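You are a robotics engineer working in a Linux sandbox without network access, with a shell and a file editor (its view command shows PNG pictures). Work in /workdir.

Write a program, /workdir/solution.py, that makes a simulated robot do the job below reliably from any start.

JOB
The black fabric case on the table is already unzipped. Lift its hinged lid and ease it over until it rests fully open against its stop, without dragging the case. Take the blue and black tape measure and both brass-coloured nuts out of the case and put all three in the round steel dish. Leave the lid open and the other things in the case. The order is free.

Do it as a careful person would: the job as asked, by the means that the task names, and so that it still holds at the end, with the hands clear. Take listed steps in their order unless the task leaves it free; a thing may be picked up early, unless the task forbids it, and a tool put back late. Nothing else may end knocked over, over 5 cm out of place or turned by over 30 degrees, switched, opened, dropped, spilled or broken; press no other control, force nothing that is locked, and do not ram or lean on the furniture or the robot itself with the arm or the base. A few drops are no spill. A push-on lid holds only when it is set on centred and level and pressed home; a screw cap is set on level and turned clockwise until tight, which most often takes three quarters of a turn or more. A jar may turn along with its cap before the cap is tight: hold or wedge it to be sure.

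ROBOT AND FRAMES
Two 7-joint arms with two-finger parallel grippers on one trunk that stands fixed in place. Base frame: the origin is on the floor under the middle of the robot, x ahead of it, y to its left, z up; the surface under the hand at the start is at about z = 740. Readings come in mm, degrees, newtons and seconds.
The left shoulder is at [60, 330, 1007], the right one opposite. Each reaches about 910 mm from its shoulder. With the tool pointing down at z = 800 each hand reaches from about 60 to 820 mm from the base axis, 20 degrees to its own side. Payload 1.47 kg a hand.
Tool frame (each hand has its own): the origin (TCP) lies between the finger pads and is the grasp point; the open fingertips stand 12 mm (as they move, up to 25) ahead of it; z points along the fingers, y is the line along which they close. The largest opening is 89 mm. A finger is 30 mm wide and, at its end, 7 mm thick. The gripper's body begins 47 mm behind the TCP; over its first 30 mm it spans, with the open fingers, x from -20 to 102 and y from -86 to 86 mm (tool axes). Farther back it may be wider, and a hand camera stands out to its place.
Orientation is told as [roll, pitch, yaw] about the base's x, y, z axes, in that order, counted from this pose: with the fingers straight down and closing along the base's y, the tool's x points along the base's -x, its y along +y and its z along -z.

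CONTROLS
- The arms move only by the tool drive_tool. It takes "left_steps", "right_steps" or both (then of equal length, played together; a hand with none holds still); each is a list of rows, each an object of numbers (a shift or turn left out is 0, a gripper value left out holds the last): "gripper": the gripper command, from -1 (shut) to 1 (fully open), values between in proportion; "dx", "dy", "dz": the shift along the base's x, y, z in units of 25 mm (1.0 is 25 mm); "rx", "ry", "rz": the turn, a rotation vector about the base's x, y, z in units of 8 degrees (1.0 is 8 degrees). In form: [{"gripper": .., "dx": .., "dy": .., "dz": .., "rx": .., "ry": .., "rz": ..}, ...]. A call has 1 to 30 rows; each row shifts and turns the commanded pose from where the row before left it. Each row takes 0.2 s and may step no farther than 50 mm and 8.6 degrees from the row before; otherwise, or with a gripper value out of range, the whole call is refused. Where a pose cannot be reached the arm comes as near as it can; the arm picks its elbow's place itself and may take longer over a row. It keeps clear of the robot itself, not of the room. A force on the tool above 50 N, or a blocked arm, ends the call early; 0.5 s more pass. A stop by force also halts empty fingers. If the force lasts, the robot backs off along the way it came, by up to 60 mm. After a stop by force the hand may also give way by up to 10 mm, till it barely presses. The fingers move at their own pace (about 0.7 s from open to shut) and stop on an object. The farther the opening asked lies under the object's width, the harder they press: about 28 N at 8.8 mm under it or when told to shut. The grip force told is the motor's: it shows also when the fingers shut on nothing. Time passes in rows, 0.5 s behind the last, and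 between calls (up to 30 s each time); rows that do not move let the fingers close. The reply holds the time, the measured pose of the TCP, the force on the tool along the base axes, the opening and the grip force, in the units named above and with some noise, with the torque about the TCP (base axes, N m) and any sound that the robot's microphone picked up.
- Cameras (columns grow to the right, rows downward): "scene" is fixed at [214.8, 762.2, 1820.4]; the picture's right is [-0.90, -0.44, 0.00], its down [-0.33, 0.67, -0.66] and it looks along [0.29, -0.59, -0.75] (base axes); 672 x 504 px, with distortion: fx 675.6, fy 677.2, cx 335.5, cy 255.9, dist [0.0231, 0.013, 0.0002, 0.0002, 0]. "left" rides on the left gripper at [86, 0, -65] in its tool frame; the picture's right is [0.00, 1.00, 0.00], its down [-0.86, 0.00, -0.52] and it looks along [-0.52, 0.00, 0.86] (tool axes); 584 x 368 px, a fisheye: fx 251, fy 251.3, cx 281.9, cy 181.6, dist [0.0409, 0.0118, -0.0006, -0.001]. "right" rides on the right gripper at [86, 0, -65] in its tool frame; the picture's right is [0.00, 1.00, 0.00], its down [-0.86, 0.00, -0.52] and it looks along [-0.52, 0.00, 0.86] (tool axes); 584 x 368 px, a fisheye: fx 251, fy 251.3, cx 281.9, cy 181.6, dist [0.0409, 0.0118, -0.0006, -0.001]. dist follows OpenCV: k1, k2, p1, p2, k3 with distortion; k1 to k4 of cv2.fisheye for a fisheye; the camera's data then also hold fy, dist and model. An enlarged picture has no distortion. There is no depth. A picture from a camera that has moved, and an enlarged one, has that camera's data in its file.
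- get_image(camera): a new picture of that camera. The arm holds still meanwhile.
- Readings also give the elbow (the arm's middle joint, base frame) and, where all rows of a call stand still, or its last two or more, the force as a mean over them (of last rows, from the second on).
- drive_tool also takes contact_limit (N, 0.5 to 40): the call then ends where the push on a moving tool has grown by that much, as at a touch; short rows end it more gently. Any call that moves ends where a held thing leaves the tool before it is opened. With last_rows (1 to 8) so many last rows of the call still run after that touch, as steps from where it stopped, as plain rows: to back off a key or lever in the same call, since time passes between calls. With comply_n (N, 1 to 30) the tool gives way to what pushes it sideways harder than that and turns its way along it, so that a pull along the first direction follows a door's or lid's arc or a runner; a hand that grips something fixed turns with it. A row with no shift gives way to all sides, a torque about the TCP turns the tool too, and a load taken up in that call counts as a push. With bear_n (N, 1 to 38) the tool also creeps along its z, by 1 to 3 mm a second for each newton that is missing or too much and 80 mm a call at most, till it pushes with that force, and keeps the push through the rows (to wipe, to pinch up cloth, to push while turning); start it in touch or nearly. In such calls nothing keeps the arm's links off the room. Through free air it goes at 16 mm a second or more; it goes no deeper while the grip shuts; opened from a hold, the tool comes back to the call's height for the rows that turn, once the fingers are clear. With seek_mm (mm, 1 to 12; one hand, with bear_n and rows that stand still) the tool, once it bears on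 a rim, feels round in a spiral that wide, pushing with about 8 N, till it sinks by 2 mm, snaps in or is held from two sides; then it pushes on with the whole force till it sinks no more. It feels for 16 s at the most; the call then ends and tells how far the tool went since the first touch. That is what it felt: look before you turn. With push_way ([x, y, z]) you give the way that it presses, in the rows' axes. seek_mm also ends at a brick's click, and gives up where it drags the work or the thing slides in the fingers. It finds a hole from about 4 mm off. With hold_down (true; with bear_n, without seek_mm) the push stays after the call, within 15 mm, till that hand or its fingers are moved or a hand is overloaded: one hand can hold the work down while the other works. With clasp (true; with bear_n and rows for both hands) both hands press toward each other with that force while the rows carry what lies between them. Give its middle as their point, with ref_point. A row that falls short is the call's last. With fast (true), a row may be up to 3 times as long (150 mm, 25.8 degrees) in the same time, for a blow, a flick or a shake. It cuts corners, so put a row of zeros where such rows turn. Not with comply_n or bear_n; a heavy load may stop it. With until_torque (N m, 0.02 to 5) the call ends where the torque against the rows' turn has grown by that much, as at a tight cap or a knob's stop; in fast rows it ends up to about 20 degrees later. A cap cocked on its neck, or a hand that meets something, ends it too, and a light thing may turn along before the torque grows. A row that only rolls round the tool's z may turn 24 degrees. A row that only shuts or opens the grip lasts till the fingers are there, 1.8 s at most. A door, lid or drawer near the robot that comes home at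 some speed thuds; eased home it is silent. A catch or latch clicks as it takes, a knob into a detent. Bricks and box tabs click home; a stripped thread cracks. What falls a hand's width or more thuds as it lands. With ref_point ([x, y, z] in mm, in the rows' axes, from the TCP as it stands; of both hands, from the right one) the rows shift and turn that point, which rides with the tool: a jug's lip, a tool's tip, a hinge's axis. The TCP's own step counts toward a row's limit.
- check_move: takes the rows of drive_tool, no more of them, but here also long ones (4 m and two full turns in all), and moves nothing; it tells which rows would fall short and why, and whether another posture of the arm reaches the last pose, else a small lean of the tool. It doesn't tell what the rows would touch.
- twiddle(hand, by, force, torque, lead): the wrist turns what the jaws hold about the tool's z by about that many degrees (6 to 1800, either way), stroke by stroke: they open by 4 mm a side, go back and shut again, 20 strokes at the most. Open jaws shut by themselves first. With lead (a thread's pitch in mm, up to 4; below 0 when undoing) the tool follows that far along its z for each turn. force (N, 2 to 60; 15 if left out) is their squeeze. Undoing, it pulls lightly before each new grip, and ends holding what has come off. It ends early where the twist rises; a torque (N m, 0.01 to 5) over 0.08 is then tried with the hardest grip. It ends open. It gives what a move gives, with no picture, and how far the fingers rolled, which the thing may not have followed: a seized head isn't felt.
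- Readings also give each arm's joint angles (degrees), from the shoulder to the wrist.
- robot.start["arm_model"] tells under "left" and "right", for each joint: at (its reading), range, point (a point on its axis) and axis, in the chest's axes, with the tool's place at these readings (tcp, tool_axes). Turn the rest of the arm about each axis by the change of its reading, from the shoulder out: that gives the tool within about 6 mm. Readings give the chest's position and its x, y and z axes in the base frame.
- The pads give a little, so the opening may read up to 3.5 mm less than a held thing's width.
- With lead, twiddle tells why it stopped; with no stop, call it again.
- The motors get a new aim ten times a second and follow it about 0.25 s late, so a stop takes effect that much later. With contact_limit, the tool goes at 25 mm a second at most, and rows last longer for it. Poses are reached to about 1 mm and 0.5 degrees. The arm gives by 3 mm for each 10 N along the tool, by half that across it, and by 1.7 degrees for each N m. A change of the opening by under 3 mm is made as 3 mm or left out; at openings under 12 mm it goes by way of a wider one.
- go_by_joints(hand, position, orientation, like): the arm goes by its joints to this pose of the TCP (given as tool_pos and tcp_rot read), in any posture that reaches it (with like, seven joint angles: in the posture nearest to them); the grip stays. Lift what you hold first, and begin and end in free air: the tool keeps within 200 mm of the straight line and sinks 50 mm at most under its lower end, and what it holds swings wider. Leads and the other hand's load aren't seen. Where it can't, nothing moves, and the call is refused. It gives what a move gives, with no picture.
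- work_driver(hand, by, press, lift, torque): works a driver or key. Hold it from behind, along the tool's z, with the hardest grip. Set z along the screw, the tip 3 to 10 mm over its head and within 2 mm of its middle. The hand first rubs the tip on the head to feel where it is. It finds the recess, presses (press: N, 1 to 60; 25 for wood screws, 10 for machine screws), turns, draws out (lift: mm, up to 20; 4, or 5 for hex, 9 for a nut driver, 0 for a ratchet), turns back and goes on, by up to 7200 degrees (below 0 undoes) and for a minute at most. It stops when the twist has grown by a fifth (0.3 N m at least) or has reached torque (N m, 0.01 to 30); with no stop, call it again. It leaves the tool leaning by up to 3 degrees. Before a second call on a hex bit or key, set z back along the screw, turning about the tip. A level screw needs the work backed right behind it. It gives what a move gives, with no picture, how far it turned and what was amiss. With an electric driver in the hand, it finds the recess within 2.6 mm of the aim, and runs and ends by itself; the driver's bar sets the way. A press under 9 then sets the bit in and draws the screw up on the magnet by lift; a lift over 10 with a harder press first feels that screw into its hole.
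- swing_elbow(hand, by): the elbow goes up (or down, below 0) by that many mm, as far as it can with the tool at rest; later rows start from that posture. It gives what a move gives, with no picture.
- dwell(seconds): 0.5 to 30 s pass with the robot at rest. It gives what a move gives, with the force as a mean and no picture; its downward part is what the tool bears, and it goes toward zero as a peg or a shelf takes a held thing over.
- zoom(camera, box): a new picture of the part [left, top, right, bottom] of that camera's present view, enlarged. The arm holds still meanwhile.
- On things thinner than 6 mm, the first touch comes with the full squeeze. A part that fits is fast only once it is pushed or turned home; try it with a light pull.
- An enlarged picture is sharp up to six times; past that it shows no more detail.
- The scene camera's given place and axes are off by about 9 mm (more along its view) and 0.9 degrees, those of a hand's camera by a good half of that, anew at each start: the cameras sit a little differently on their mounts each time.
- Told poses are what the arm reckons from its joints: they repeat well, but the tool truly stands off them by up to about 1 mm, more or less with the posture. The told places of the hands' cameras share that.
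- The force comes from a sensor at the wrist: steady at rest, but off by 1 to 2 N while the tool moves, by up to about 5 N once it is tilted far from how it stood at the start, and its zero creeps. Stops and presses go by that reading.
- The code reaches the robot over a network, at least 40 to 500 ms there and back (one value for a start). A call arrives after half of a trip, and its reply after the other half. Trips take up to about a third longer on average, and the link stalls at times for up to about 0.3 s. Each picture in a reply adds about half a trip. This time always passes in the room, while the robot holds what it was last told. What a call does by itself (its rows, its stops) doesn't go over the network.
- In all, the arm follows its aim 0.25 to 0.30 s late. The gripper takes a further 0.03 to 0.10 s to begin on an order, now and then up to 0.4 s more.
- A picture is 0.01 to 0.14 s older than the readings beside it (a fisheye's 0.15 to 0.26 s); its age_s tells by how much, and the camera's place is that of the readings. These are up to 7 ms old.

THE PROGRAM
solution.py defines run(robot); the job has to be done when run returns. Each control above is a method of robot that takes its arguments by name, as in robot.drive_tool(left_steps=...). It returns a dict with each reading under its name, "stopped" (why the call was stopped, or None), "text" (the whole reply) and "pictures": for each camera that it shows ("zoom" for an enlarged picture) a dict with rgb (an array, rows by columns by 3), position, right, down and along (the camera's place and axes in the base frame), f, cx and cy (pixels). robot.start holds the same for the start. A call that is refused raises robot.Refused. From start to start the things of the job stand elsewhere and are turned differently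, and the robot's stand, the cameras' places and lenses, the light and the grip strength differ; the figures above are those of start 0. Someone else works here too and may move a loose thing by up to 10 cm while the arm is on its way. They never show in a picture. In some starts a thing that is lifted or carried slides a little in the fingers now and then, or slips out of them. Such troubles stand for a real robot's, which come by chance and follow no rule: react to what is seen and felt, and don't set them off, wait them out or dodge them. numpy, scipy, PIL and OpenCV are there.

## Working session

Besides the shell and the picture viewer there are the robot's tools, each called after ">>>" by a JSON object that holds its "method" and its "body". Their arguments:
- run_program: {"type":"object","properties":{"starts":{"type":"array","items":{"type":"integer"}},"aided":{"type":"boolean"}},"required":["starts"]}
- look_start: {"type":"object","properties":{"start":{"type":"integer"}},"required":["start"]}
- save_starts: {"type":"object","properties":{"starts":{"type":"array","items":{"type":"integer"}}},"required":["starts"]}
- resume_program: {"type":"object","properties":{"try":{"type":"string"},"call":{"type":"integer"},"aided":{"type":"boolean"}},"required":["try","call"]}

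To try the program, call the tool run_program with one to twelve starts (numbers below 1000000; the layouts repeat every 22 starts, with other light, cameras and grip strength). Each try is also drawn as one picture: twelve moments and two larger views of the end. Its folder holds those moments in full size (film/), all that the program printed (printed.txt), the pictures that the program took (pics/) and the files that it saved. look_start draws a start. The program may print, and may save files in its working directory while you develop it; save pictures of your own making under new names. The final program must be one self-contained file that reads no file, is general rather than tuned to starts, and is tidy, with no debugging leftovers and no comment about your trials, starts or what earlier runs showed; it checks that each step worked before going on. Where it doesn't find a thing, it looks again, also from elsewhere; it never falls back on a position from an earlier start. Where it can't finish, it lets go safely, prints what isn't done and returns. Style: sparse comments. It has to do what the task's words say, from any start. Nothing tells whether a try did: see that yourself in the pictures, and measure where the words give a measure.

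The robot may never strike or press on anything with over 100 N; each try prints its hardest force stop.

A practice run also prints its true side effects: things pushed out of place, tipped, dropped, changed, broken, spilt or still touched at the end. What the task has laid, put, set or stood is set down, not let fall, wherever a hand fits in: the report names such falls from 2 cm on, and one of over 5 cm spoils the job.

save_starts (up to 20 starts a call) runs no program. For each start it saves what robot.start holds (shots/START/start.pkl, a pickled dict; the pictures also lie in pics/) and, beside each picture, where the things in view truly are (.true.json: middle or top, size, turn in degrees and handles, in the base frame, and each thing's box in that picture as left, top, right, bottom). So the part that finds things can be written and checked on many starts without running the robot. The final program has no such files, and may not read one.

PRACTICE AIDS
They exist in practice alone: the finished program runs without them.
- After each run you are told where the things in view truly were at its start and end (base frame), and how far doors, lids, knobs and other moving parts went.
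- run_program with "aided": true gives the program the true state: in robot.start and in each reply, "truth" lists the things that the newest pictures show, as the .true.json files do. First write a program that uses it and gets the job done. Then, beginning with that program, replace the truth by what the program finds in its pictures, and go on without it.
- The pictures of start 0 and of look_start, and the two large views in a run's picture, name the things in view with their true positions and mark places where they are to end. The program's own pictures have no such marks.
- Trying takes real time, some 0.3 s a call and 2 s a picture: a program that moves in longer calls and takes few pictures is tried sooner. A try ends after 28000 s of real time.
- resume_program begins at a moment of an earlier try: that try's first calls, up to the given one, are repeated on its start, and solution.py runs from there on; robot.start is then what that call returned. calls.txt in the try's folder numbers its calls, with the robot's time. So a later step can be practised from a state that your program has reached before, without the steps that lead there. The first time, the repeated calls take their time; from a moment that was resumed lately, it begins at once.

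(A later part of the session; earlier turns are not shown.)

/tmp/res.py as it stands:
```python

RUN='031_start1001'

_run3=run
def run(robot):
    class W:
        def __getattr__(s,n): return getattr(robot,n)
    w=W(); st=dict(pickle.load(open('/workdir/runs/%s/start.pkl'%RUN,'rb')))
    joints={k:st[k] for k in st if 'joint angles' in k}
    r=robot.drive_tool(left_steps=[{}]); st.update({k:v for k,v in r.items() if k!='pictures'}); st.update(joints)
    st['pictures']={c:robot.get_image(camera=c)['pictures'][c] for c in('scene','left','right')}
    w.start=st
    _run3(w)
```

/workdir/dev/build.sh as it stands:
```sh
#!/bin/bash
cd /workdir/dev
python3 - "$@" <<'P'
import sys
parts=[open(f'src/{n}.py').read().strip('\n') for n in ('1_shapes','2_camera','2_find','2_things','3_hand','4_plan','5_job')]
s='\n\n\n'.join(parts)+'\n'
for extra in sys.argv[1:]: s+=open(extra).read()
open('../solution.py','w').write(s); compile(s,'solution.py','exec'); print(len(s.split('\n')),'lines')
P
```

```bash
cd /workdir/dev; cat src/3_hand.py src/5_job.py
```

```text
# ---------------------------------------------------------------- moving a hand

class Hand:
    REACH = (175.0, 632.0)
    HEADING_RANGE = 140.0

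    def __init__(self, robot, side):
        self.robot, self.side = robot, side
        self.sign = 1 if side == "left" else -1
        self.reply = robot.start
        self.shoulder = np.add(robot.start["chest position"], robot.start["arm_model"][side]["point"][0])
        self.camera = HandCamera()
        self.parked = False
        self.load = self.taken_at = None
        self.sag = 0.0

    @property
    def place(self):
        return np.array(self.reply[f"{self.side}_tool_pos"], float)

    @property
    def axes(self):
        return Rotation.from_euler("xyz", self.reply[f"{self.side}_tcp_rot"], degrees=True).as_matrix() @ TOOL_DOWN

    @property
    def opening(self):
        return self.reply[f"{self.side}_gripper_width"]

    @property
    def joints(self):
        return self.reply[f"{self.side}_joint angles"]

    @property
    def contorted(self):
        """Whether the wrist, with the fingers pointing down, is flipped or bent near its limit."""
        return not 0 < self.joints[5] < 112

    @property
    def force(self):
        return np.array(self.reply[f"{self.side}_contact_force"], float)

    def load_at(self, place, axes):
        """The load, which is kept in tool axes, as it lies with the tool at this pose."""
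        return replace(self.load, centre=place + axes @ self.load.centre, axes=axes @ self.load.axes)

    def outward(self, place):
        return azimuth(place - self.shoulder)

    def stretch(self, place, axes):
        """Least distance of the wrist joint from the shoulder at this pose."""
        gap = self.shoulder - (place - 247 * axes[:, 2])
        along = gap @ axes[:, 2]
        return np.hypot(np.linalg.norm(gap - along * axes[:, 2]) - 76, along)

    def reaches(self, place, axes):
        twist = wrap(swing_and_heading(axes)[1] - self.outward(place))
        return self.REACH[0] < self.stretch(place, axes) < self.REACH[1] and abs(twist) < self.HEADING_RANGE

    def drive(self, rows, **options):
        """Runs the rows; returns why they were stopped, if they were."""
        self.parked = False
        for first in range(0, len(rows), 30):
            try:
                self.reply = self.robot.drive_tool(**{f"{self.side}_steps": rows[first:first + 30]}, **options)
            except self.robot.Refused as refusal:
                raise Trouble(refusal) from refusal
            if self.load and self.opening < 0.6 * self.load.half[2]:
                lost, self.load = self.load, None
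                raise Slip(f"the {lost.kind} slipped out of the fingers")
            if self.reply["stopped"]:
                return self.reply["stopped"]
        return None

    def follow(self, poses, **options):
        """Goes through the poses (place, axes, opening or None), one a row."""
        rows, place, axes = [], self.place, self.axes
        for next_place, next_axes, opening in poses:
            turn = Rotation.from_matrix(next_axes @ axes.T).as_rotvec(degrees=True)
            step = np.r_[(next_place - place) / 25, turn / 8]
            count = max(1, int(np.ceil(max(np.linalg.norm(step[:3]) / 1.9, np.linalg.norm(step[3:])))))
            row = dict(zip(("dx", "dy", "dz", "rx", "ry", "rz"), map(float, step / count)))
            if opening is not None:
                row["gripper"] = self.command(opening)
            rows += [dict(row) for _ in range(count)]
            place, axes = next_place, next_axes
        return self.drive(rows, **options)

    def move(self, *stops, step=30.0, opening=None, **options):
        """Goes straight from stop (place, axes) to stop, turning the way that the last joint allows."""
        place = self.place
        swing, heading = swing_and_heading(self.axes)
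        expected = self.outward(place) + self.sign * self.joints[6]
        state = np.r_[place, swing, expected + wrap(heading - expected)]
        poses = []
        for place, axes in stops:
            swing, heading = swing_and_heading(axes)
            goal = np.r_[place, swing, self.outward(place) + wrap(heading - self.outward(place))]
            change = goal - state
            rows = max(np.linalg.norm(change[:3]) / step, np.linalg.norm(change[3:]) / min(7.5, step / 3))
            for s in np.linspace(state, goal, max(1, int(np.ceil(rows))) + 1)[1:]:
                poses.append((s[:3], spin(s[3:6]) @ attitude(s[6]), opening))
            state = goal
        return self.follow(poses, **options)

    def shift(self, by, step=20.0, **options):
        return self.move((self.place + by, self.axes), step=step, **options)

    def travel(self, place, axes, height, step=35.0, opening=None):
        """Goes up to the height if below it, across, and down to the pose."""
        for _ in range(2):
            stops = [(place, axes)]
            if apart(self.place, place) > 15 or np.linalg.norm(self.axes - axes) > 0.3:
                if self.place[2] < height - 2:
                    self.move((at_height(self.place, height), self.axes), step=step)
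                if place[2] < height - 2:
                    stops.insert(0, (at_height(place, height), axes))
            if self.move(*stops, step=step, opening=opening) or np.linalg.norm(self.force) > 15:
                raise Trouble(f"the {self.side} hand met something on its way")
            if np.linalg.norm(self.place - place) < 5 and np.linalg.norm(self.axes - axes) < 0.08:
                return
        raise Trouble(f"the {self.side} hand did not get to its place")

    def rise_to(self, height):
        self.shift(max(height - self.place[2], 0) * UP, step=12)

    def lower(self, place, axes):
        """Goes down until it touches; returns how far above the place that was, or None for no touch."""
        touched = (self.move((place + 3 * UP, axes), step=4, contact_limit=4)
                   or self.shift(-10 * UP, step=0.8, contact_limit=2.5))
        return self.place[2] - place[2] if touched else None

    def park(self, height):
        for rise in (320, 345, 370, 395):
            place = at_height(self.shoulder + [270, 140 * self.sign, 0], TABLE + rise)
            self.travel(place, attitude(self.outward(place)), height, opening=FULL_OPENING)
            if self.contorted:
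                self.resume_posture()
            if not self.contorted:
                break
        self.parked = True

    def resume_posture(self):
        usual = self.robot.start[f"{self.side}_joint angles"][:6] + [0.0]
        with suppress(self.robot.Refused):
            self.reply = self.robot.go_by_joints(hand=self.side, position=self.place.tolist(),
                                                 orientation=self.reply[f"{self.side}_tcp_rot"], like=usual)

    @staticmethod
    def command(opening):
        return float(np.clip(2 * opening / FULL_OPENING - 1, -1, 1))

    def grip(self, opening):
        self.drive([{"gripper": self.command(opening)}, {}, {}])

    def take(self, thing):
        between_pads = (thing.centre - self.place) @ self.axes * [1, 0, 1]
        self.load = replace(thing, centre=between_pads, axes=self.axes.T @ thing.axes)
        self.taken_at, self.sag = (self.place, self.axes), 0.0

    def let_go(self):
        self.load = None
        self.grip(self.opening + 10)
        self.shift(85 * UP, step=15)

    def rest(self):
        self.drive([{}])

    def look(self):
        self.rest()
        picture = self.robot.get_image(camera=self.side)["pictures"][self.side]
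        view = self.camera.view(picture, self.place, self.axes, self.opening)
        if self.load:
            if self.load.kind == "tape":
                self.sag = sag_of(view, self.load, self.place, self.axes)
            view.usable &= 1 - view.paint([self.load_at(self.place, self.axes).points()], 10)
        return view
# ---------------------------------------------------------------- the job

class Job:
    WANTED = {"tape": 1, "nut": 2}
    WIDTHS = {"tape": (27, 80), "nut": (8, 23)}
    HEAVIEST = {"tape": 4.0, "nut": 1.2}
    CONVINCING = 0.6
    ABOVE, AROUND = [(0, 0)], [(28, side) for side in (90, 270, 180, 0)]

    def __init__(self, robot):
        self.robot = robot
        self.hands = [Hand(robot, side) for side in ("left", "right")]
        self.case = self.dish = None
        self.lid_open = False
        self.placed = []
        self.tries = []
        self.efforts = dict.fromkeys(self.WANTED, 0)
        self.slides = 0
        self.last_seen = WORK_AREA

    # ------------------------------------------------------------ going and looking

    @property
    def safe_height(self):
        return TABLE + (140 if self.lid_open else 260)

    def go(self, hand, place, axes, opening=FULL_OPENING):
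        for other in self.hands:
            if other is not hand and not other.parked:
                other.park(self.safe_height)
        hand.travel(place, axes, self.safe_height, opening=None if hand.load else opening)

    def looks(self, target, distance, ways=ABOVE + AROUND, hands=None):
        """Yields a view of the target for each of the ways (slant, side) that a hand reaches."""
        hands = [hand for hand in self.hands if hand.load] or hands
        hands = hands or sorted(self.hands, key=lambda hand: apart(hand.shoulder, target) + 250 * hand.parked)
        distance, lowest = (distance, TABLE + 100) if self.lid_open else (max(distance, 380), TABLE + 215)
        for slant, side in ways:
            for hand in hands:
                pose = view_pose(hand, target, distance, slant, hand.outward(target) + side, lowest)
                if not pose:
                    continue
                try:
                    self.go(hand, *pose)
                except Trouble as trouble:
                    print(trouble)
                    continue
                yield hand.look()
                hands = [hand]
                break

    def look_at(self, target, distance, hands=None):
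        for view in self.looks(target, distance, hands=hands):
            return view
        raise Trouble("no hand can look there")

    def hands_for(self, place):
        """The hands in the order of their fitness to carry something from there to the dish."""
        return sorted(self.hands, key=lambda hand: apart([place, self.dish.origin], hand.shoulder).max())

    def scene(self):
        picture = self.robot.get_image(camera="scene")["pictures"]["scene"]
        return View(picture, tint=View(picture).cast())

    def table_looks(self, near):
        """Yields views that together cover the table within reach, the nearest first."""
        for target in sorted(lattice((400, 700), (-450, -150, 150, 450), (TABLE,)), key=lambda p: apart(p, near)):
            yield from self.looks(target, 380, self.ABOVE)

    def first_views(self):
        pictures = self.robot.start["pictures"]
        return [View(pictures["scene"])] + [hand.camera.view(pictures[hand.side], hand.place, hand.axes, hand.opening)
                                            for hand in self.hands]

    # ------------------------------------------------------------ the case and the dish

    def find_case(self, views):
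        elsewhere = self.table_looks(WORK_AREA)
        for _ in range(4):
            rough = search_case(views)
            for close in islice(self.looks(rough.origin, 400), 3):
                views = views + [close]
                fit = track_case(close, search_case(views))
                if fit.support > self.CONVINCING:
                    self.case = fit.found
                    return
            views = [self.scene(), *islice(elsewhere, 2)]
        raise Trouble("the case was not found")

    def case_stands_still(self, view):
        """Corrects the case's place by the view; false if it is not about where it was."""
        fit = track_case(view, self.case)
        if fit.support < self.CONVINCING:
            return False
        before, self.case = self.case, replace(fit.found, angle=Case.STOP) if self.lid_open else fit.found
        return apart(before.origin, self.case.origin) < 10

    def check_lid(self):
        view = self.look_at(self.case.hinge, 380, self.hands_for(self.case.origin))
        fit = track_case(view, self.case, range(20, 171, 30))
        if fit.support > self.CONVINCING:
            self.case = fit.found
        else:
            self.lid_open = False
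            self.find_case([view, self.scene()])
        self.lid_open = self.case.angle > Case.STOP - 6

    def track_dish(self, view, radius=130):
        """Corrects the places of the dish and of what lies in it; false if the view does not show it."""
        for dish, score in search_dish(view, self.dish.origin, radius):
            fit = fit_dish(view, dish)
            if score > 0.45 and fit.support > 0.5:
                self.placed = [replace(t, centre=t.centre + fit.found.origin - self.dish.origin) for t in self.placed]
                self.dish = fit.found
                return True
        return False

    def find_dish(self, views):
        elsewhere = self.table_looks(WORK_AREA)
        while views:
            guesses = [guess for view in views for guess in search_dish(view, WORK_AREA, 650) if guess[1] > 0.35]
            for self.dish, _ in sorted(guesses, key=lambda guess: -guess[1])[:3]:
                if any(self.track_dish(view, 70) for view in islice(self.looks(self.dish.origin, 380), 2)):
                    return
            views = list(islice(elsewhere, 2))
        raise Trouble("the dish was not found")

    # ------------------------------------------------------------ the lid

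    def open_lid(self):
        for _ in range(4):
            with noting_trouble():
                self.swing_lid()
            self.check_lid()
            if self.lid_open:
                return
        raise Trouble("the lid did not open")

    def swing_lid(self):
        hand = plan_lid(self.hands, self.case, self.dish)[0]
        self.case_stands_still(self.look_at(self.case.origin, 400, [hand]))
        hand, end, tilt = plan_lid([hand], self.case, self.dish)
        self.go(hand, *lid_path(self.case, end, tilt)[0][0])
        if not self.case_stands_still(hand.look()):
            raise Trouble("the case is not where it was")
        entry, _ = lid_path(self.case, end, tilt)
        hand.travel(*entry[0][:2], self.safe_height)
        if hand.follow(entry, contact_limit=6) or not self.case_stands_still(hand.look()):
            hand.move(entry[0][:2], step=8)
            raise Trouble("the fingers did not get around the lid")
        self.guide_lid(hand, lid_path(self.case, end, tilt)[1])

    def tip_lid_back(self):
        """The fingers draw outwards as they lift, or they would push the light case along."""
        hand, end, tilt = plan_lid(self.hands, replace(self.case, angle=Case.AJAR), self.dish)
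        self.case_stands_still(self.look_at(self.case.hinge, 380, [hand]))
        entry, arc = lid_path(replace(self.case, angle=Case.AJAR), end, tilt, hold=190)
< truncated lines 334-364 >
...se.lid_surface(place, 14))

    def count(self, kind):
        return sum(thing.kind == kind for thing in self.placed)

    def missing(self):
        return [kind for kind, number in self.WANTED.items() if self.count(kind) < number]

    def take_stock(self, expected):
        """Looks into the dish, from more sides while it shows less than expected."""
        self.placed = []
        for view in self.looks(self.dish.origin, 270):
            if not self.track_dish(view):
                self.find_dish([view, self.scene()])
                view = self.look_at(self.dish.origin, 270)
            for kind, number in expected.items():
                for thing in self.things_in(view, kind, self.in_dish) if self.count(kind) < number else ():
                    known = any(t.kind == kind and apart(t.centre, thing.centre) < 18 for t in self.placed)
                    if self.count(kind) < number and self.dish.holds(thing) and not known:
                        self.placed.append(thing)
            if len(self.placed) == sum(expected.values()):
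                return

    def next_thing(self):
        """A thing to move, with a close view of it; the tape measure is in the way and goes first unless it fails."""
        view = self.look_at(self.case.origin, 270, self.hands_for(self.case.origin))
        if not self.case_stands_still(view):
            self.check_lid()
            view = self.look_at(self.case.origin, 270)
        for kind in sorted(self.WANTED, key=lambda kind: self.efforts[kind] // (5 * self.WANTED[kind])):
            self.efforts[kind] += kind in self.missing()
            things = self.things_in(view, kind, lambda p: self.case.outside(p) < 0 and self.lid_open)
            if things:
                return min(things, key=lambda thing: len(self.failed_grasps(thing)) // 2), view
            if kind in self.missing():
                found = self.find_elsewhere(kind)
                if found:
                    return found
                self.efforts[kind] += 5 * self.WANTED[kind]
        return None

    def from_two_sides(self, thing, view):
        """The thing as the view and a slanted one show it, which tells its height too; None if they do not agree."""
        best, best_match = None, 0.45
        for other in islice(self.looks(at_height(thing.centre, TABLE), 270, self.AROUND[1:]), 2):
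            if thing.kind == "nut":
                seen = triangulate(thing, view, self.things_in(other, "nut", lambda p: True), other)
                match = 1.0 if seen else 0.0
            else:
                floor = floor_height(thing.centre, self.case, self.dish)
                seen, match = TapeFinder([view, other]).search(thing.centre, floor)
            if match > best_match:
                best, best_match = seen, match
            if best_match > 0.7:
                break
        return best

    def find_elsewhere(self, kind):
        """A thing of this kind anywhere outside the dish, with a close view of it."""
        refuted = []

        def worth_a_look(place):
            return (not self.in_dish(place) and all(apart(place, other) > 30 for other in refuted)
                    and min(apart(place, hand.shoulder) for hand in self.hands) < 850)

        for far in chain([self.scene()], self.table_looks(self.last_seen), self.looks(self.case.origin, 270)):
            if kind == "nut":
                places = [nut.centre for nut in self.things_in(far, kind, worth_a_look)]
            else:
                places = blue_places(far, self.case, self.dish)
            for place in filter(worth_a_look, sorted(places, key=lambda p: apart(p, self.last_seen))):
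                for close in islice(self.looks(at_height(place, TABLE), 260), 2):
                    things = self.things_in(close, kind, lambda p: apart(p, place) < 70 and not self.in_dish(p), 0.4)
                    for thing in things:
                        confirmed = thing if kind == "nut" else self.from_two_sides(thing, close)
                        if confirmed and not self.sheltered(confirmed.centre):
                            return confirmed, close
                refuted.append(place)
        return None

    # ------------------------------------------------------------ moving the things

    def recognise(self, view, thing, within):
        """The thing as the view shows it, if it has stayed in its place."""
        if thing.kind == "tape":
            seen = [tape for tape, match in [TapeFinder([view]).track(thing)] if match > self.CONVINCING]
        else:
            seen = [nut for nut, _ in nuts_in(view, self.case, self.dish)]
        seen = min(seen, key=lambda other: apart(other.centre, thing.centre), default=None)
        if not seen or apart(seen.centre, thing.centre) > within:
            raise Trouble(f"the {thing.kind} is not where it was")
        return seen

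    def aim(self, thing, grasp, within):
        """Looks again and moves the grasp along with the thing's corrected place."""
        view = grasp.hand.look()
        if grasp.blind or thing.kind == "nut" and self.case.hides(thing, view.place):
            return thing
        seen = self.recognise(view, thing, within)
        turn = spin(wrap(azimuth(seen.axes[:, 2]) - azimuth(thing.axes[:, 2])) * UP * thing.on_edge)
        centre = at_height(seen.centre, thing.centre[2])
        grasp.place, grasp.axes = centre + turn @ (grasp.place - thing.centre), turn @ grasp.axes
        return replace(seen, centre=centre)

    def approach(self, thing, grasp):
        """Brings the fingers close over the thing; returns it as it was last seen."""
        self.go(grasp.hand, grasp.place + HOVER * UP, grasp.axes, grasp.opening)
        thing = self.aim(thing, grasp, 14)
        if grasp.hand.move((grasp.place + (25 if thing.kind == "nut" else 50) * UP, grasp.axes), step=12):
            raise Trouble("the fingers met something")
        return self.aim(thing, grasp, 7)

    def get_around(self, thing, grasp):
        hand = grasp.hand
        if thing.kind == "nut":
            touch = hand.lower(grasp.place, grasp.axes)
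            if touch is None:
                hand.move((grasp.place, grasp.axes), step=2)
            elif touch < 5:
                hand.shift(max(2.5, grasp.rise - touch) * UP, step=2)
            else:
                raise Trouble("the fingers did not get down beside the nut")
            return
        if hand.move((grasp.place, grasp.axes), step=4, contact_limit=4):
            if hand.place[2] > grasp.place[2] + 8:
                raise Trouble("the fingers did not get down beside the tape")
            hand.shift(4 * UP, step=2)
        if not grasp.blind:
            self.recognise(hand.look(), thing, 9)

    def lift(self, thing, grasp, tare):
        """Shuts the fingers and lifts a little; lets go again if the width or the weight is not the thing's."""
        hand, (least, most) = grasp.hand, self.WIDTHS[thing.kind]
        hand.grip(0)
        if least < hand.opening < most:
            hand.take(thing)
            hand.shift(15 * UP, step=5)
            hand.rest()
            if tare - hand.force[2] < self.HEAVIEST[thing.kind]:
                return
            hand.move(hand.taken_at, step=3)
            hand.load = None
        hand.grip(grasp.opening)
        raise Trouble(f"the fingers did not close on the {thing.kind} alone")

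    @contextmanager
    def backing_off(self, grasp):
        """Takes the fingers back up after a failure."""
        try:
            yield
        except Trouble:
            grasp.hand.rise_to(grasp.place[2] + HOVER)
            raise

    def pick_up(self, thing, grasp):
        with self.backing_off(grasp):
            thing = self.approach(thing, grasp)
            tare = grasp.hand.force[2]
            self.get_around(thing, grasp)
            self.lift(thing, grasp, tare)

    def slide_free(self, nut, obstacles, clutter):
        """Slides a nut under the shut fingertips to where there is room to grasp it."""
        hands = self.hands_for(nut.centre)
        shift = plan_slide(nut, obstacles, clutter, hands[0].shoulder)
        press = first_of(plan_press(hand, nut, obstacles, shift) for hand in hands)
        if not press:
            raise Trouble("no hand reaches the nut")
        with self.backing_off(press):
            self.approach(nut, press)
            press.hand.grip(0)
            touch = press.hand.lower(press.place, press.axes)
            if touch is None or touch > 11:
                raise Trouble("the fingertips missed the nut")
            press.hand.shift(shift, step=3, bear_n=3, push_way=(-UP).tolist())
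            press.hand.shift(40 * UP, step=12)

    def carry(self, hand, place, axes):
        """Brings the load over the place, and crosses the rim higher if the tape measure has sagged on the way."""
        for number, stop in enumerate(plan_carry(hand, place, axes, self.dish, self.placed)):
            if number == 1 and hand.load.kind == "tape":
                hand.look()
            height = stop[2] + hand.sag if number or self.lid_open else self.safe_height
            hand.travel(stop + hand.sag * UP, axes, height, step=20)

    def entry_over(self, hand, place, axes):
        """Where to come down from: beside a lying tape measure along the wall, so as not to land on its edge."""
        outwards = unit(at_height(hand.load_at(place, axes).centre - self.dish.origin, 0))
        slope = Dish.SLOPE if any(thing.lying for thing in self.placed) else 0.0
        return place + (hand.place[2] - place[2]) * (UP + slope * outwards)

    def set_down(self, hand):
        for attempt in range(5):
            more_to_come = len(self.placed) + 1 < sum(self.WANTED.values())
            place, axes = plan_set_down(hand, self.dish, self.placed, more_to_come,
                                        margin=7 + 5 * attempt, nudge=7 - 4 * attempt)
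            self.carry(hand, place, axes)
            fit = fit_dish(hand.look(), self.dish)
            if fit.support > 0.37 - 0.07 * attempt and apart(fit.found.origin, self.dish.origin) < 9:
                place = place + fit.found.origin - self.dish.origin
                entry = self.entry_over(hand, place, axes)
                hand.move((entry, axes), step=5)
                touch = hand.lower(place, axes)
                if touch is not None and touch < hand.load.half[2] + hand.sag + 2.5 + 4 * min(attempt, 3):
                    hand.let_go()
                    return
                hand.move((entry, axes), step=12)
            self.take_stock({kind: self.count(kind) for kind in self.WANTED})
        raise Trouble(f"the {hand.load.kind} found no room in the dish")

    def put_back(self, hand):
        place, axes = hand.taken_at
        hand.travel(place + 45 * UP, axes, self.safe_height + 20, step=22)
        hand.lower(place, axes)
        hand.let_go()

    def move_to_dish(self, thing, grasp):
        try:
            self.pick_up(thing, grasp)
            try:
                self.set_down(grasp.hand)
            finally:
                if grasp.hand.load:
                    self.put_back(grasp.hand)
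        except Slip as slip:
            print(slip)
            self.last_seen = grasp.hand.place
            self.robot.dwell(seconds=3)  # a dropped nut may roll for a while
            if apart(self.last_seen, self.dish.origin) > 2 * Dish.RIM_RADIUS:
                return
        self.take_stock({kind: min(self.count(kind) + (kind == thing.kind), number)
                         for kind, number in self.WANTED.items()})

    def failed_grasps(self, thing):
        """The planned grasps, or None, of all tries that have left the thing where it is."""
        return [grasp for old, grasp in self.tries if old.kind == thing.kind and apart(old.centre, thing.centre) < 20]

    def work_on(self, thing, view):
        """Moves the thing to the dish, or, if it is a nut that is hemmed in, onto free floor."""
        self.last_seen, failed = thing.centre, self.failed_grasps(thing)
        if len(failed) > (thing.kind == "nut"):
            thing = self.from_two_sides(thing, view) or thing
        others = [other for kind in self.WANTED for other in self.things_in(
            view, kind, lambda p: 15 + 30 * (kind == thing.kind == "tape") < apart(p, thing.centre) < 200)]
        obstacles = [self.case, self.dish] + others
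        clutter = clutter_around(view, thing, self.case, obstacles)
        grasp = first_of(plan_grasp(hand, thing, obstacles, clutter, failed) for hand in self.hands_for(thing.centre))
        self.tries.append((thing, grasp))
        if thing.kind == "nut" and (not grasp or len(failed) > 2) and self.slides < 4:
            self.slides += 1
            self.slide_free(thing, obstacles, clutter)
        elif grasp:
            self.slides = 0
            self.move_to_dish(thing, replace(grasp, blind=len(failed) % 3 > (thing.kind == "nut")))
        else:
            raise Trouble(f"no hand can grasp the {thing.kind}")

    def fill_dish(self):
        for _ in range(16):
            found = self.next_thing()
            if not found:
                return
            with noting_trouble():
                self.work_on(*found)

    def search_under_lid(self):
        self.last_seen = self.case.hinge
        self.tip_lid_back()
        self.fill_dish()

    # ------------------------------------------------------------ the whole

    def work(self):
        views = self.first_views()
        self.find_dish(views)
        self.find_case(views)
        self.lid_open = self.case.angle > Case.STOP - 6
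        for last_round in (False, True):
            if not self.lid_open:
                self.open_lid()
            self.fill_dish()
            self.check_lid()
            self.take_stock(self.WANTED)
            if self.lid_open and not self.missing():
                return
            if self.lid_open and self.missing() == ["nut"] and not last_round:
                with noting_trouble():
                    self.search_under_lid()

    def withdraw(self):
        for hand in self.hands:
            if hand.load:
                with noting_trouble():
                    hand.lower(hand.place - (hand.load_at(hand.place, hand.axes).bottom - TABLE) * UP, hand.axes)
                    hand.let_go()
            if not hand.parked:
                with noting_trouble():
                    hand.park(self.safe_height)

    def report(self):
        undone = [] if self.lid_open else ["the lid is not open"]
        undone += [f"{number - self.count(kind)} x {kind} not in the dish"
                   for kind, number in self.WANTED.items() if self.count(kind) < number]
        if undone:
            print("Not done: " + "; ".join(undone))
        else:
            print("Done: the lid is open and all three things are in the dish.")


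def run(robot):
    job = Job(robot)
    with noting_trouble():
        job.work()
    job.withdraw()
    job.report()
```

```bash
cd /workdir/dev; (echo; echo "RUN='031_start1001'"; cat resume.py) > /tmp/res.py; cat resume.py; ./build.sh rec.py /tmp/res.py
```

```text
_run3=run
def run(robot):
    class W:
        def __getattr__(s,n): return getattr(robot,n)
    w=W(); st=dict(pickle.load(open('/workdir/runs/%s/start.pkl'%RUN,'rb')))
    joints={k:st[k] for k in st if 'joint angles' in k}
    r=robot.drive_tool(left_steps=[{}]); st.update({k:v for k,v in r.items() if k!='pictures'}); st.update(joints)
    st['pictures']={c:robot.get_image(camera=c)['pictures'][c] for c in('scene','left','right')}
    w.start=st
    _run3(w)
1806 lines
```

>>> {"method": "resume_program", "body": {"try": "030_start1001", "call": 46, "aided": true}}

```text
start 1001: the program ran to its end; ended at 305 s after 141 calls; force stops 0; side effects: none; picture: runs/035_start1001/film.png
truly, at the start (base frame, mm): case lid middle [726.0, 98.0, 845.0], turned to 49.6 degrees (shut 0.0, open 170.0); tape measure middle [735.0, 139.0, 776.0], turned 10.0 degrees; parts dish middle [348.0, 226.0, 761.0], turned 73.0 degrees; axle nut middle [705.0, 176.0, 748.0], turned -90.0 degrees; axle nut middle [711.0, 100.0, 748.0], turned -70.0 degrees; plus key middle [566.0, 346.0, 785.0], slid to -0.0 (shut 0.0, open 2.0); power key middle [553.0, 344.0, 771.0], slid to -0.0 (shut 0.0, open 2.0); handlebar display middle [583.0, 319.0, 767.0], turned -90.0 degrees; minus key middle [540.0, 342.0, 757.0], slid to -0.0 (shut 0.0, open 2.0); kit hex key middle [640.0, 121.0, 745.0], turned -70.0 degrees; display lead middle [573.0, 439.0, 752.0]
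truly, at the end (base frame, mm): case lid middle [756.0, -39.0, 774.0], turned to 170.0 degrees (shut 0.0, open 170.0); tape measure middle [329.0, 234.0, 770.0], turned -110.0 degrees; parts dish middle [346.0, 226.0, 761.0], turned 73.0 degrees; axle nut middle [353.0, 192.0, 759.0], turned -141.0 degrees; axle nut middle [377.0, 220.0, 759.0], turned -78.0 degrees; plus key middle [566.0, 346.0, 785.0], slid to -0.0 (shut 0.0, open 2.0); power key middle [553.0, 344.0, 771.0], slid to -0.0 (shut 0.0, open 2.0); minus key middle [540.0, 342.0, 757.0], slid to -0.0 (shut 0.0, open 2.0); display lead middle [573.0, 439.0, 752.0]; handlebar display middle [583.0, 320.0, 767.0], turned -89.0 degrees; throttle grip middle [655.0, 431.0, 760.0], turned to -0.0 degrees (shut 0.0, open 65.0)
truly, parts that move: case lid turns from 0 (shut) to 170 (open) degrees: 49.6 at the start, 49.6 to 170 on the way, 170 at the end; plus key slides from 0 (shut) to 2 (open) mm: -0 at the start, -0 to -0 on the way, -0 at the end; power key slides from 0 (shut) to 2 (open) mm: -0 at the start, -0 to -0 on the way, -0 at the end; minus key slides from 0 (shut) to 2 (open) mm: -0 at the start, -0 to -0 on the way, -0 at the end; left clamp screw turns from 0 (shut) to 360 (open) degrees: 0 at the start, 0 to 0 on the way, 0 at the end; right clamp screw turns from 0 (shut) to 360 (open) degrees: -0 at the start, -0 to -0 on the way, -0 at the end; throttle grip turns from 0 (shut) to 65 (open) degrees: -0 at the start, -0 to -0 on the way, -0 at the end; zip slider slides from 0 (shut) to 197 (open) mm: 197 at the start, 197 to 197 on the way, 197 at the end
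the fingers did not get down beside the tape
Done: the lid is open and all three things are in the dish.
```

View /workdir/runs/035_start1001/film.png

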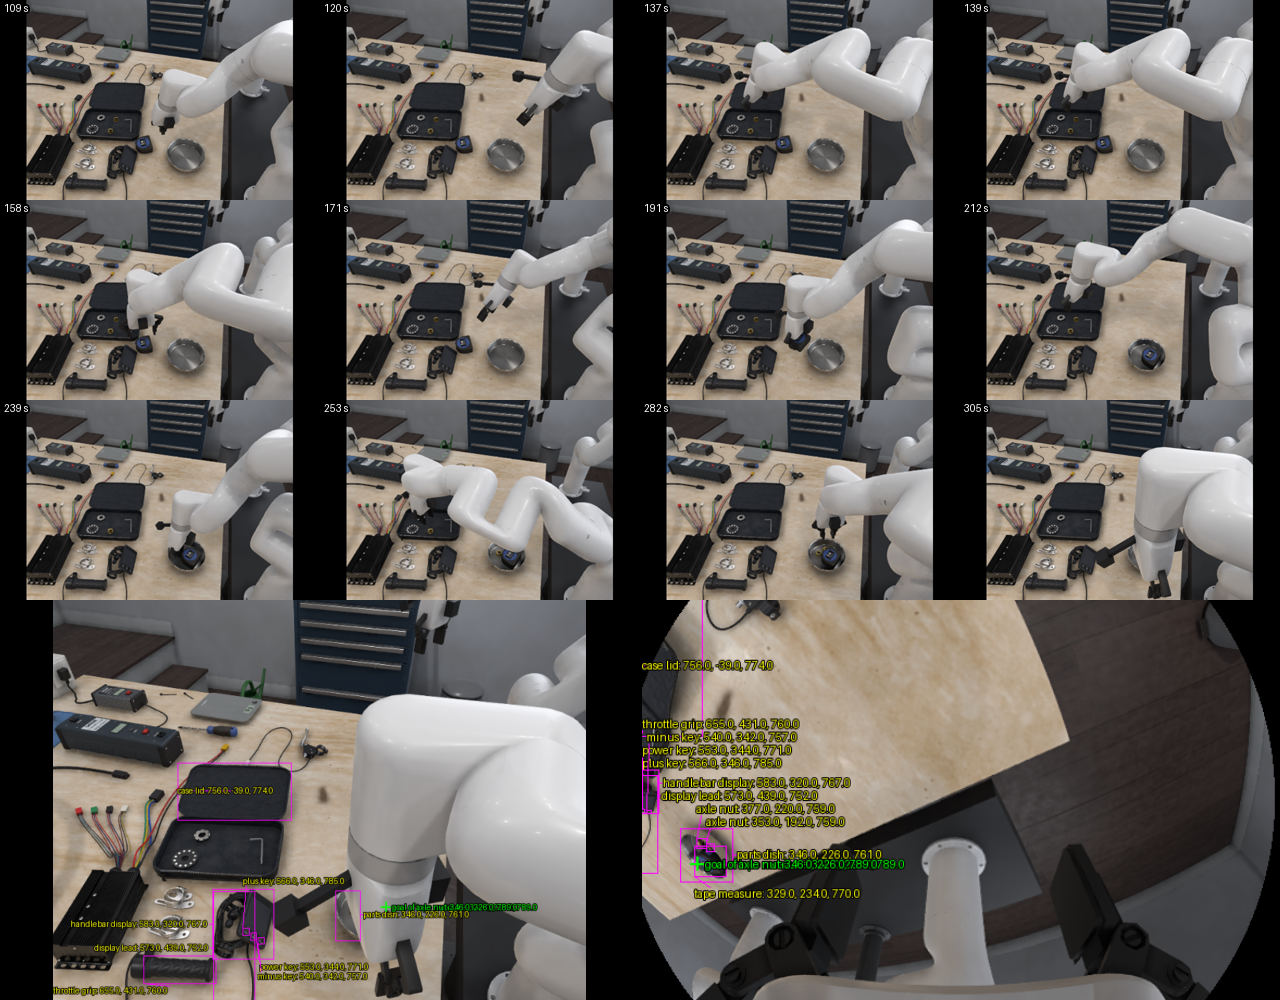

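```bash
cd /workdir; cut -c1-230 runs/035_start1001/log.txt | grep -v "^     \(search_dish\|fit_dish\|plan_carry\)" | head -150
```

```text
[find_dish] t115.7 right [329.5, -469.8, 1060.2] [-0.1, -0.2, 152.3] F[0.0, -0.3, 0.2] w88.9 q[131.7, 84.9, 17.3]
[find_dish] t117.5 left [452.1, 188.0, 1000.3] [-4.9, 8.1, 114.9] F[-0.1, 0.1, -0.1] w0.0 q[132.2, 57.3, -53.3]
[find_dish] t119.3 left [293.8, 231.0, 1028.9] [0.1, 20.3, 157.1] F[-0.7, -0.1, 0.4] w88.5 q[158.1, 71.8, -20.8]
  PIC 1 left find_dish
    TRUTH tape measure [530.0, 215.0, 756.0] -60.0 90 [740.0, 772.0]
    TRUTH parts dish [348.0, 226.0, 761.0] 73.0 0 [740.0, 782.0]
    TRUTH axle nut [705.0, 176.0, 748.0] -90.0 0 [743.0, 754.0]
    TRUTH axle nut [711.0, 101.0, 748.0] -70.0 0 [743.0, 754.0]
     search_case [743.9, 140.8, 13.0, 168.1]  4.1s
[find_case] t128.3 left [686.6, 157.6, 1050.7] [-0.2, 20.1, 164.6] F[0.0, 0.0, 0.3] w88.5 q[85.8, 56.7, 9.6]
  PIC 2 left find_case
    TRUTH zip case [718.0, 138.0, 754.0] -78.0 0 [740.0, 768.0]
    TRUTH kit hex key [640.0, 121.0, 745.0] -70.0 0 [743.0, 748.0]
    TRUTH spoke key [785.0, 112.0, 747.0] -90.0 0 [743.0, 752.0]
    TRUTH magnet disc [790.0, 188.0, 745.0] -87.0 0 [743.0, 748.0]
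     search_case [723.6, 136.4, 12.1, 168.2]  5.6s
     track_case Fit([723.5, 139.4, 11.8, 168.4] s0.88)  0.1s
[next_thing-look_at] t137.3 left [667.3, 155.2, 919.6] [0.1, 20.3, 164.2] F[-0.1, -0.2, 0.3] w88.5 q[104.6, 35.8, 14.0]
  PIC 3 left next_thing-look_at
     track_case Fit([721.2, 138.9, 11.5, 168.8] s0.75)  0.2s
  PIC 4 scene find_elsewhere-scene
[next_thing-find_elsewhere] t140.6 left [497.0, 237.9, 909.5] [0.0, 20.0, 167.9] F[-0.2, 0.0, 0.6] w88.5 q[146.1, 25.7, -11.9]
  PIC 5 left next_thing-find_elsewhere
     tape [tape[534.4, 215.6, 756.0] n0 z[0.0, 0.0, 1.0], 0.91]  0.3s
[find_elsewhere-from_two_sides] t143.5 left [454.4, 135.3, 893.0] [-20.9, 18.8, 159.4] F[-0.1, -0.3, 0.2] w88.5 q[143.3, 31.1, 27.5]
  PIC 6 left find_elsewhere-from_two_sides
     tape [tape[531.9, 217.4, 758.2] n-142 z[0.01, -0.07, 1.0], 0.78]  2.4s
     nuts_in []  0.0s
     plan_grasp Grasp([531.9, 217.4, 764.6] swing[0.0, -0.0, 0.0] head-62 o89.0 c1.6 r0.0)  0.0s
[pick_up-approach] t149.7 left [531.2, 216.9, 840.2] [0.2, 0.0, 118.6] F[-0.5, 0.0, 0.3] w88.5 q[122.4, 47.5, -30.3]
  PIC 7 left approach-aim
     tape [tape[532.1, 217.2, 758.2] n-150 z[0.01, -0.07, 1.0], 0.80]  0.2s
[pick_up-approach] t152.2 left [532.6, 217.4, 814.3] [-0.2, 0.1, 118.1] F[-0.4, 0.2, 0.5] w88.5 q[123.2, 44.1, -28.0]
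  PIC 8 left approach-aim
     tape [tape[530.8, 216.8, 758.2] n-142 z[0.01, -0.07, 1.0], 0.77]  0.2s
[pick_up-get_around] t156.0 left [532.0, 216.7, 784.7] [0.2, 0.0, 118.6] F[-1.2, -0.2, 1.3] w88.5 q[123.2, 41.3, -25.0] stopped in row 10 (left hand): TOUCH
[pick_up] t157.6 left [531.5, 217.6, 839.7] [0.2, 0.0, 118.6] F[-0.2, 0.2, 0.4] w88.5 q[122.4, 47.2, -30.9]
SAY the fingers did not get down beside the tape
[next_thing-look_at] t158.6 left [531.5, 217.3, 879.5] [0.2, 0.0, 118.6] F[-0.2, 0.3, 0.1] w88.5 q[120.7, 51.9, -35.1]
[next_thing-look_at] t160.7 left [665.4, 155.0, 918.9] [-0.1, 19.8, 164.0] F[0.1, 0.2, -0.1] w88.5 q[104.0, 38.2, 18.6]
  PIC 9 left next_thing-look_at
     track_case Fit([720.6, 139.0, 11.7, 168.8] s0.72)  0.2s
  PIC 10 scene find_elsewhere-scene
[next_thing-find_elsewhere] t163.8 left [495.4, 239.5, 910.1] [0.1, 20.2, 168.3] F[0.3, 0.2, 0.3] w88.5 q[146.0, 26.8, -17.4]
  PIC 11 left next_thing-find_elsewhere
     tape [tape[534.0, 215.3, 756.8] n30 z[0.0, -0.02, 1.0], 0.92]  0.4s
[find_elsewhere-from_two_sides] t166.5 left [454.2, 136.0, 892.5] [-20.8, 18.9, 159.3] F[0.8, -0.4, -0.2] w88.5 q[143.7, 30.4, 12.7]
  PIC 12 left find_elsewhere-from_two_sides
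     tape [tape[531.3, 217.3, 758.3] n-143 z[0.01, -0.07, 1.0], 0.77]  2.3s
[from_two_sides] t170.6 left [451.9, 137.1, 893.2] [-20.6, 18.9, 159.8] F[-0.4, 0.3, 0.0] w88.5 q[144.1, 30.6, 12.8]
  PIC 13 left from_two_sides
     tape [tape[531.4, 217.0, 757.1] n-128 z[0.01, -0.03, 1.0], 0.77]  2.4s
     nuts_in []  0.0s
     plan_grasp Grasp([528.9, 221.4, 762.1] swing[0.0, -0.0, 0.0] head29 o89.0 c7.4 r0.0)  0.3s
[pick_up-approach] t176.9 left [528.8, 222.0, 837.2] [-0.1, -0.1, -150.8] F[-0.2, 0.2, -0.1] w88.5 q[122.8, 49.4, 19.3]
  PIC 14 left approach-aim
[pick_up-approach] t179.1 left [528.8, 221.3, 811.5] [-0.1, 0.0, -150.4] F[-0.2, 0.1, 0.3] w88.5 q[123.3, 46.7, 17.2]
  PIC 15 left approach-aim
[pick_up-get_around] t183.3 left [529.2, 221.4, 762.9] [0.0, 0.0, -150.4] F[-0.3, 0.5, 0.5] w88.5 q[123.3, 41.6, 13.0]
[pick_up-lift] t184.7 left [529.0, 221.0, 763.9] [0.2, 0.0, -150.4] F[-0.6, -0.2, 2.7] w72.1 q[123.4, 41.6, 12.8]
[pick_up-lift] t186.0 left [528.5, 220.8, 777.3] [0.2, 0.1, -150.4] F[-0.1, 0.0, -2.3] w72.1 q[123.7, 42.8, 14.0]
     plan_set_down [[333.0, 230.5, 777.4], ..]  0.5s
[set_down-carry] t188.5 left [529.0, 221.1, 834.7] [0.2, 0.2, -150.4] F[0.2, -0.2, -2.2] w72.1 q[123.0, 48.9, 19.0]
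[set_down-carry] t190.8 left [462.5, 224.1, 833.4] [0.2, -0.1, 159.8] F[-0.3, 0.4, -2.5] w72.1 q[138.4, 39.6, -12.8]
  PIC 16 left set_down-carry
    TRUTH tape measure [460.0, 226.0, 825.0] -111.0 90 [809.0, 841.0]
     sag_of 0.00  0.1s
[set_down-carry] t193.0 left [422.4, 225.6, 825.4] [0.1, 0.0, 159.8] F[-0.4, 0.2, -2.6] w72.1 q[146.7, 37.1, 5.5]
[set_down-carry] t194.7 left [333.1, 230.9, 825.0] [0.1, 0.2, 160.4] F[-0.3, -0.1, -2.6] w72.1 q[162.1, 42.5, 24.6]
  PIC 17 left set_down
    TRUTH tape measure [331.0, 232.0, 817.0] -110.0 90 [801.0, 833.0]
     sag_of 0.00  0.1s
[set_down] t196.6 left [331.7, 230.7, 825.3] [0.4, -0.2, 159.9] F[-0.1, 0.2, -2.5] w72.1 q[161.9, 43.1, 23.9]
[set_down] t199.8 left [332.4, 231.2, 781.1] [0.1, 0.1, 159.9] F[0.6, 0.1, -2.0] w72.1 q[164.0, 29.2, 22.3]
[set_down] t201.3 left [331.3, 230.7, 778.8] [0.1, 0.0, 159.9] F[-0.4, 0.5, -2.5] w72.1 q[164.2, 28.4, 22.1] stopped in row 5 (left hand): TOUCH
     lower 1.38  0.0s
[set_down] t202.8 left [331.5, 230.6, 779.8] [0.1, 0.1, 159.9] F[0.1, 0.3, 0.3] w81.5 q[164.1, 28.8, 22.2]
[set_down] t204.6 left [331.4, 230.7, 864.9] [0.1, 0.2, 159.9] F[0.1, -0.1, 0.0] w81.5 q[159.4, 53.5, 25.4]
[take_stock] t205.4 left [331.5, 230.8, 879.9] [0.1, 0.2, 159.9] F[0.0, 0.2, 0.2] w81.5 q[158.1, 57.1, 25.5]
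[take_stock] t206.7 left [282.5, 250.2, 931.2] [-0.2, 9.7, 160.0] F[-0.5, -0.1, 0.2] w88.9 q[167.2, 70.7, 27.6]
  PIC 18 left take_stock
    TRUTH tape measure [329.0, 232.0, 770.0] -111.0 90 [754.0, 786.0]
     tape [tape[334.2, 231.2, 769.5] n0 z[0.0, 0.0, 1.0], 0.91]  0.3s
     stock None [tape[334.2, 231.2, 769.5] n0 z[0.0, 0.0, 1.0]] 0.4s
[next_thing-look_at] t211.1 left [665.8, 154.9, 920.2] [0.2, 20.1, 164.4] F[0.2, -0.1, 1.0] w88.9 q[103.2, 41.3, -24.0]
  PIC 19 left next_thing-look_at
     track_case Fit([720.3, 139.2, 11.7, 169.3] s0.82)  0.1s
     nuts_in [[nut[713.0, 99.8, 748.5], True], [nut[707.2, 174.3, 748.5], True]]  0.0s
     nuts_in [[nut[713.0, 99.8, 748.5], True], [nut[707.2, 174.3, 748.5], True]]  0.0s
     plan_grasp Grasp([713.0, 99.8, 768.5] swing[0.0, -0.0, 0.0] head-19 o44 c0.5 r0.0)  0.0s
[pick_up-approach] t213.9 left [712.9, 99.8, 844.0] [0.1, 0.1, 160.2] F[-0.1, 0.0, 0.5] w43.8 q[54.8, 75.8, -15.3]
  PIC 20 left approach-aim
     nuts_in [[nut[713.5, 99.2, 748.5], True], [nut[707.8, 172.6, 748.5], True]]  0.0s
[pick_up-approach] t216.5 left [714.0, 99.0, 793.4] [0.1, 0.1, 160.7] F[-0.3, 0.2, 0.1] w43.8 q[56.6, 70.4, -15.1]
  PIC 21 left approach-aim
     nuts_in [[nut[712.8, 99.4, 748.5], True], [nut[707.5, 174.8, 748.5], True]]  0.0s
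[pick_up-get_around] t219.3 left [712.0, 98.7, 771.4] [-0.3, -0.2, 160.8] F[-0.2, 0.1, 0.4] w43.8 q[57.1, 68.6, -15.2]
[pick_up-get_around] t221.9 left [712.4, 99.1, 766.3] [-0.3, -0.2, 160.8] F[-0.4, -0.1, 0.8] w43.8 q[57.1, 68.2, -15.4] stopped in row 10 (left hand): TOUCH
     lower -2.24  0.0s
[pick_up-get_around] t223.0 left [712.3, 99.1, 768.7] [-0.3, -0.2, 160.8] F[-0.3, 0.2, 0.3] w43.8 q[57.2, 68.4, -15.3]
[pick_up-lift] t224.6 left [712.3, 99.2, 768.4] [-0.4, -0.2, 160.3] F[0.1, 0.0, 0.1] w19.2 q[57.1, 68.4, -15.8]
[pick_up-lift] t225.8 left [712.4, 99.2, 783.8] [-0.4, -0.2, 160.3] F[0.0, -0.1, 0.1] w19.2 q[56.9, 69.9, -15.7]
     plan_set_down [[382.0, 215.0, 778.9], ..]  0.3s
[set_down-carry] t228.1 left [712.6, 99.2, 835.1] [-0.4, -0.3, 160.3] F[-0.1, 0.1, 0.2] w19.2 q[54.4, 75.6, -14.9]
[set_down-carry] t231.2 left [505.0, 172.2, 835.1] [-0.4, -0.2, 160.2] F[-0.1, 0.2, -0.1] w19.2 q[125.2, 46.9, -20.1]
[set_down-carry] t232.8 left [416.1, 202.9, 819.3] [-0.4, 0.0, 159.8] F[-0.4, 0.2, -0.1] w19.2 q[146.7, 36.2, -11.1]
[set_down-carry] t233.8 left [381.3, 214.9, 819.1] [-0.1, -0.4, 160.2] F[-0.3, 0.2, 0.0] w19.2 q[152.8, 38.7, -19.9]
  PIC 22 left set_down
    TRUTH axle nut [377.0, 217.0, 797.0] -80.0 1 [791.0, 803.0]
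[set_down] t236.0 left [394.5, 211.0, 819.1] [-0.4, 0.0, 159.7] F[-0.2, 0.1, 0.1] w19.2 q[150.7, 37.3, -17.4]
[set_down] t238.7 left [379.8, 215.4, 782.1] [-0.4, 0.0, 160.2] F[-0.1, 0.1, 0.0] w19.2 q[155.3, 27.3, -10.8]
[set_down] t239.8 left [380.0, 215.3, 781.6] [-0.4, -0.1, 160.2] F[-0.1, 0.0, -0.2] w19.2 q[155.2, 27.2, -11.0] stopped in row 3 (left hand): TOUCH
     lower 2.70  0.0s
[set_down] t241.3 left [379.9, 215.2, 781.6] [-0.8, -0.4, 160.2] F[-0.3, -0.1, 0.3] w29.7 q[155.0, 27.5, -10.0]
[set_down] t243.1 left [380.2, 215.5, 866.7] [-0.9, -0.3, 160.2] F[-0.3, 0.2, 0.2] w29.7 q[150.1, 50.1, -21.7]
[take_stock] t243.9 left [379.8, 214.9, 880.1] [-0.8, -0.4, 160.2] F[-0.4, 0.1, 0.4] w29.7 q[149.0, 53.2, -21.9]
[take_stock] t245.4 left [279.2, 250.7, 930.4] [0.1, 10.5, 159.8] F[-0.2, 0.5, 0.0] w88.9 q[168.2, 71.6, -28.9]
  PIC 23 left take_stock
    TRUTH axle nut [376.0, 218.0, 759.0] -80.0 0 [754.0, 765.0]
     tape [tape[333.7, 231.7, 771.3] n-121 z[-0.04, 0.01, 1.0], 0.91]  0.3s
     nuts_in [[nut[377.9, 218.1, 759.0], True]]  0.0s
     stock None [tape[333.7, 231.7, 771.3] n-121 z[-0.04, 0.01, 1.0], nut[377.9, 218.1, 759.0]] 0.4s
[next_thing-look_at] t249.9 left [664.9, 155.8, 920.2] [0.3, 19.6, 163.8] F[-0.4, 0.2, 0.1] w88.9 q[103.4, 40.8, 22.3]
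  PIC 24 left next_thing-look_at
     track_case Fit([720.3, 138.9, 11.7, 168.8] s0.72)  0.2s
     nuts_in [[nut[707.3, 174.4, 748.5], True]]  0.0s
     nuts_in [[nut[707.3, 174.4, 748.5], True]]  0.0s
     plan_grasp Grasp([707.3, 174.4, 768.5] swing[0.0, -0.0, 0.0] head-14 o44 c1.6 r0.0)  0.1s
[pick_up-approach] t252.9 left [707.1, 174.4, 844.1] [0.0, 0.2, 166.6] F[-0.2, 0.0, 0.7] w44.1 q[68.7, 69.8, 17.0]
  PIC 25 left approach-aim
     nuts_in [[nut[707.2, 175.1, 748.5], True]]  0.0s
[pick_up-approach] t255.5 left [707.5, 173.9, 793.7] [0.0, 0.2, 166.6] F[-0.3, -0.1, 0.3] w44.1 q[70.5, 64.4, 17.8]
  PIC 26 left approach-aim
     nuts_in [[nut[706.7, 174.7, 748.5], True]]  0.0s
[pick_up-get_around] t258.2 left [707.1, 175.3, 771.4] [-0.4, -0.1, 166.6] F[-0.2, -0.1, 0.3] w44.1 q[70.6, 62.7, 18.2]
[pick_up-get_around] t260.5 left [707.0, 174.9, 767.7] [-0.3, -0.1, 166.6] F[-0.1, -0.1, 1.1] w44.1 q[70.5, 62.4, 18.2] stopped in row 8 (left hand): TOUCH
     lower -0.84  0.0s
[pick_up-get_around] t261.6 left [707.1, 174.9, 770.0] [-0.4, -0.1, 166.6] F[-0.2, 0.1, 0.2] w44.1 q[70.6, 62.5, 18.2]
[pick_up-lift] t263.2 left [707.1, 174.9, 769.9] [-0.4, -0.1, 166.6] F[-0.2, 0.1, 0.2] w21.3 q[70.5, 62.6, 18.2]
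[pick_up-lift] t264.4 left [706.5, 174.9, 784.4] [-0.4, -0.1, 166.6] F[-0.2, -0.1, -0.2] w21.3 q[70.6, 63.8, 17.9]
     plan_set_down [[354.3, 190.6, 780.4], ..]  0.2s
[set_down-carry] t266.7 left [706.6, 175.0, 837.3] [-0.1, -0.4, 166.5] F[-0.3, -0.3, -0.1] w21.3 q[68.3, 69.5, 16.1]
[set_down-carry] t269.7 left [484.9, 185.1, 837.6] [-0.6, 0.2, 114.9] F[-0.3, 0.4, 0.0] w21.3 q[130.6, 45.9, -23.9]
[set_down-carry] t271.1 left [412.5, 187.3, 820.4] [-0.4, -0.3, 115.0] F[-0.3, 0.1, 0.0] w21.3 q[145.3, 39.3, -22.3]
[set_down-carry] t272.4 left [354.3, 190.8, 820.9] [-0.4, -0.3, 115.0] F[0.3, 0.1, 0.1] w21.3 q[155.1, 42.3, -12.2]
  PIC 27 left set_down
    TRUTH axle nut [353.0, 193.0, 800.0] -141.0 0 [794.0, 806.0]
[set_down] t274.6 left [355.8, 176.3, 820.6] [-0.4, -0.3, 115.0] F[-0.3, 0.3, 0.1] w21.3 q[153.9, 41.3, -11.5]
[set_down] t277.2 left [353.4, 190.0, 783.7] [-0.4, -0.3, 115.0] F[-0.5, 0.4, -0.1] w21.3 q[156.9, 30.8, -15.7]
[set_down] t279.1 left [353.8, 189.6, 780.3] [-0.4, -0.3, 115.0] F[-0.3, 0.1, 0.4] w21.3 q[157.0, 29.7, -16.3] stopped in row 7 (left hand): TOUCH
```

```bash
cd /workdir/dev; ./build.sh rec.py fault4.py
```

```text
1819 lines
```

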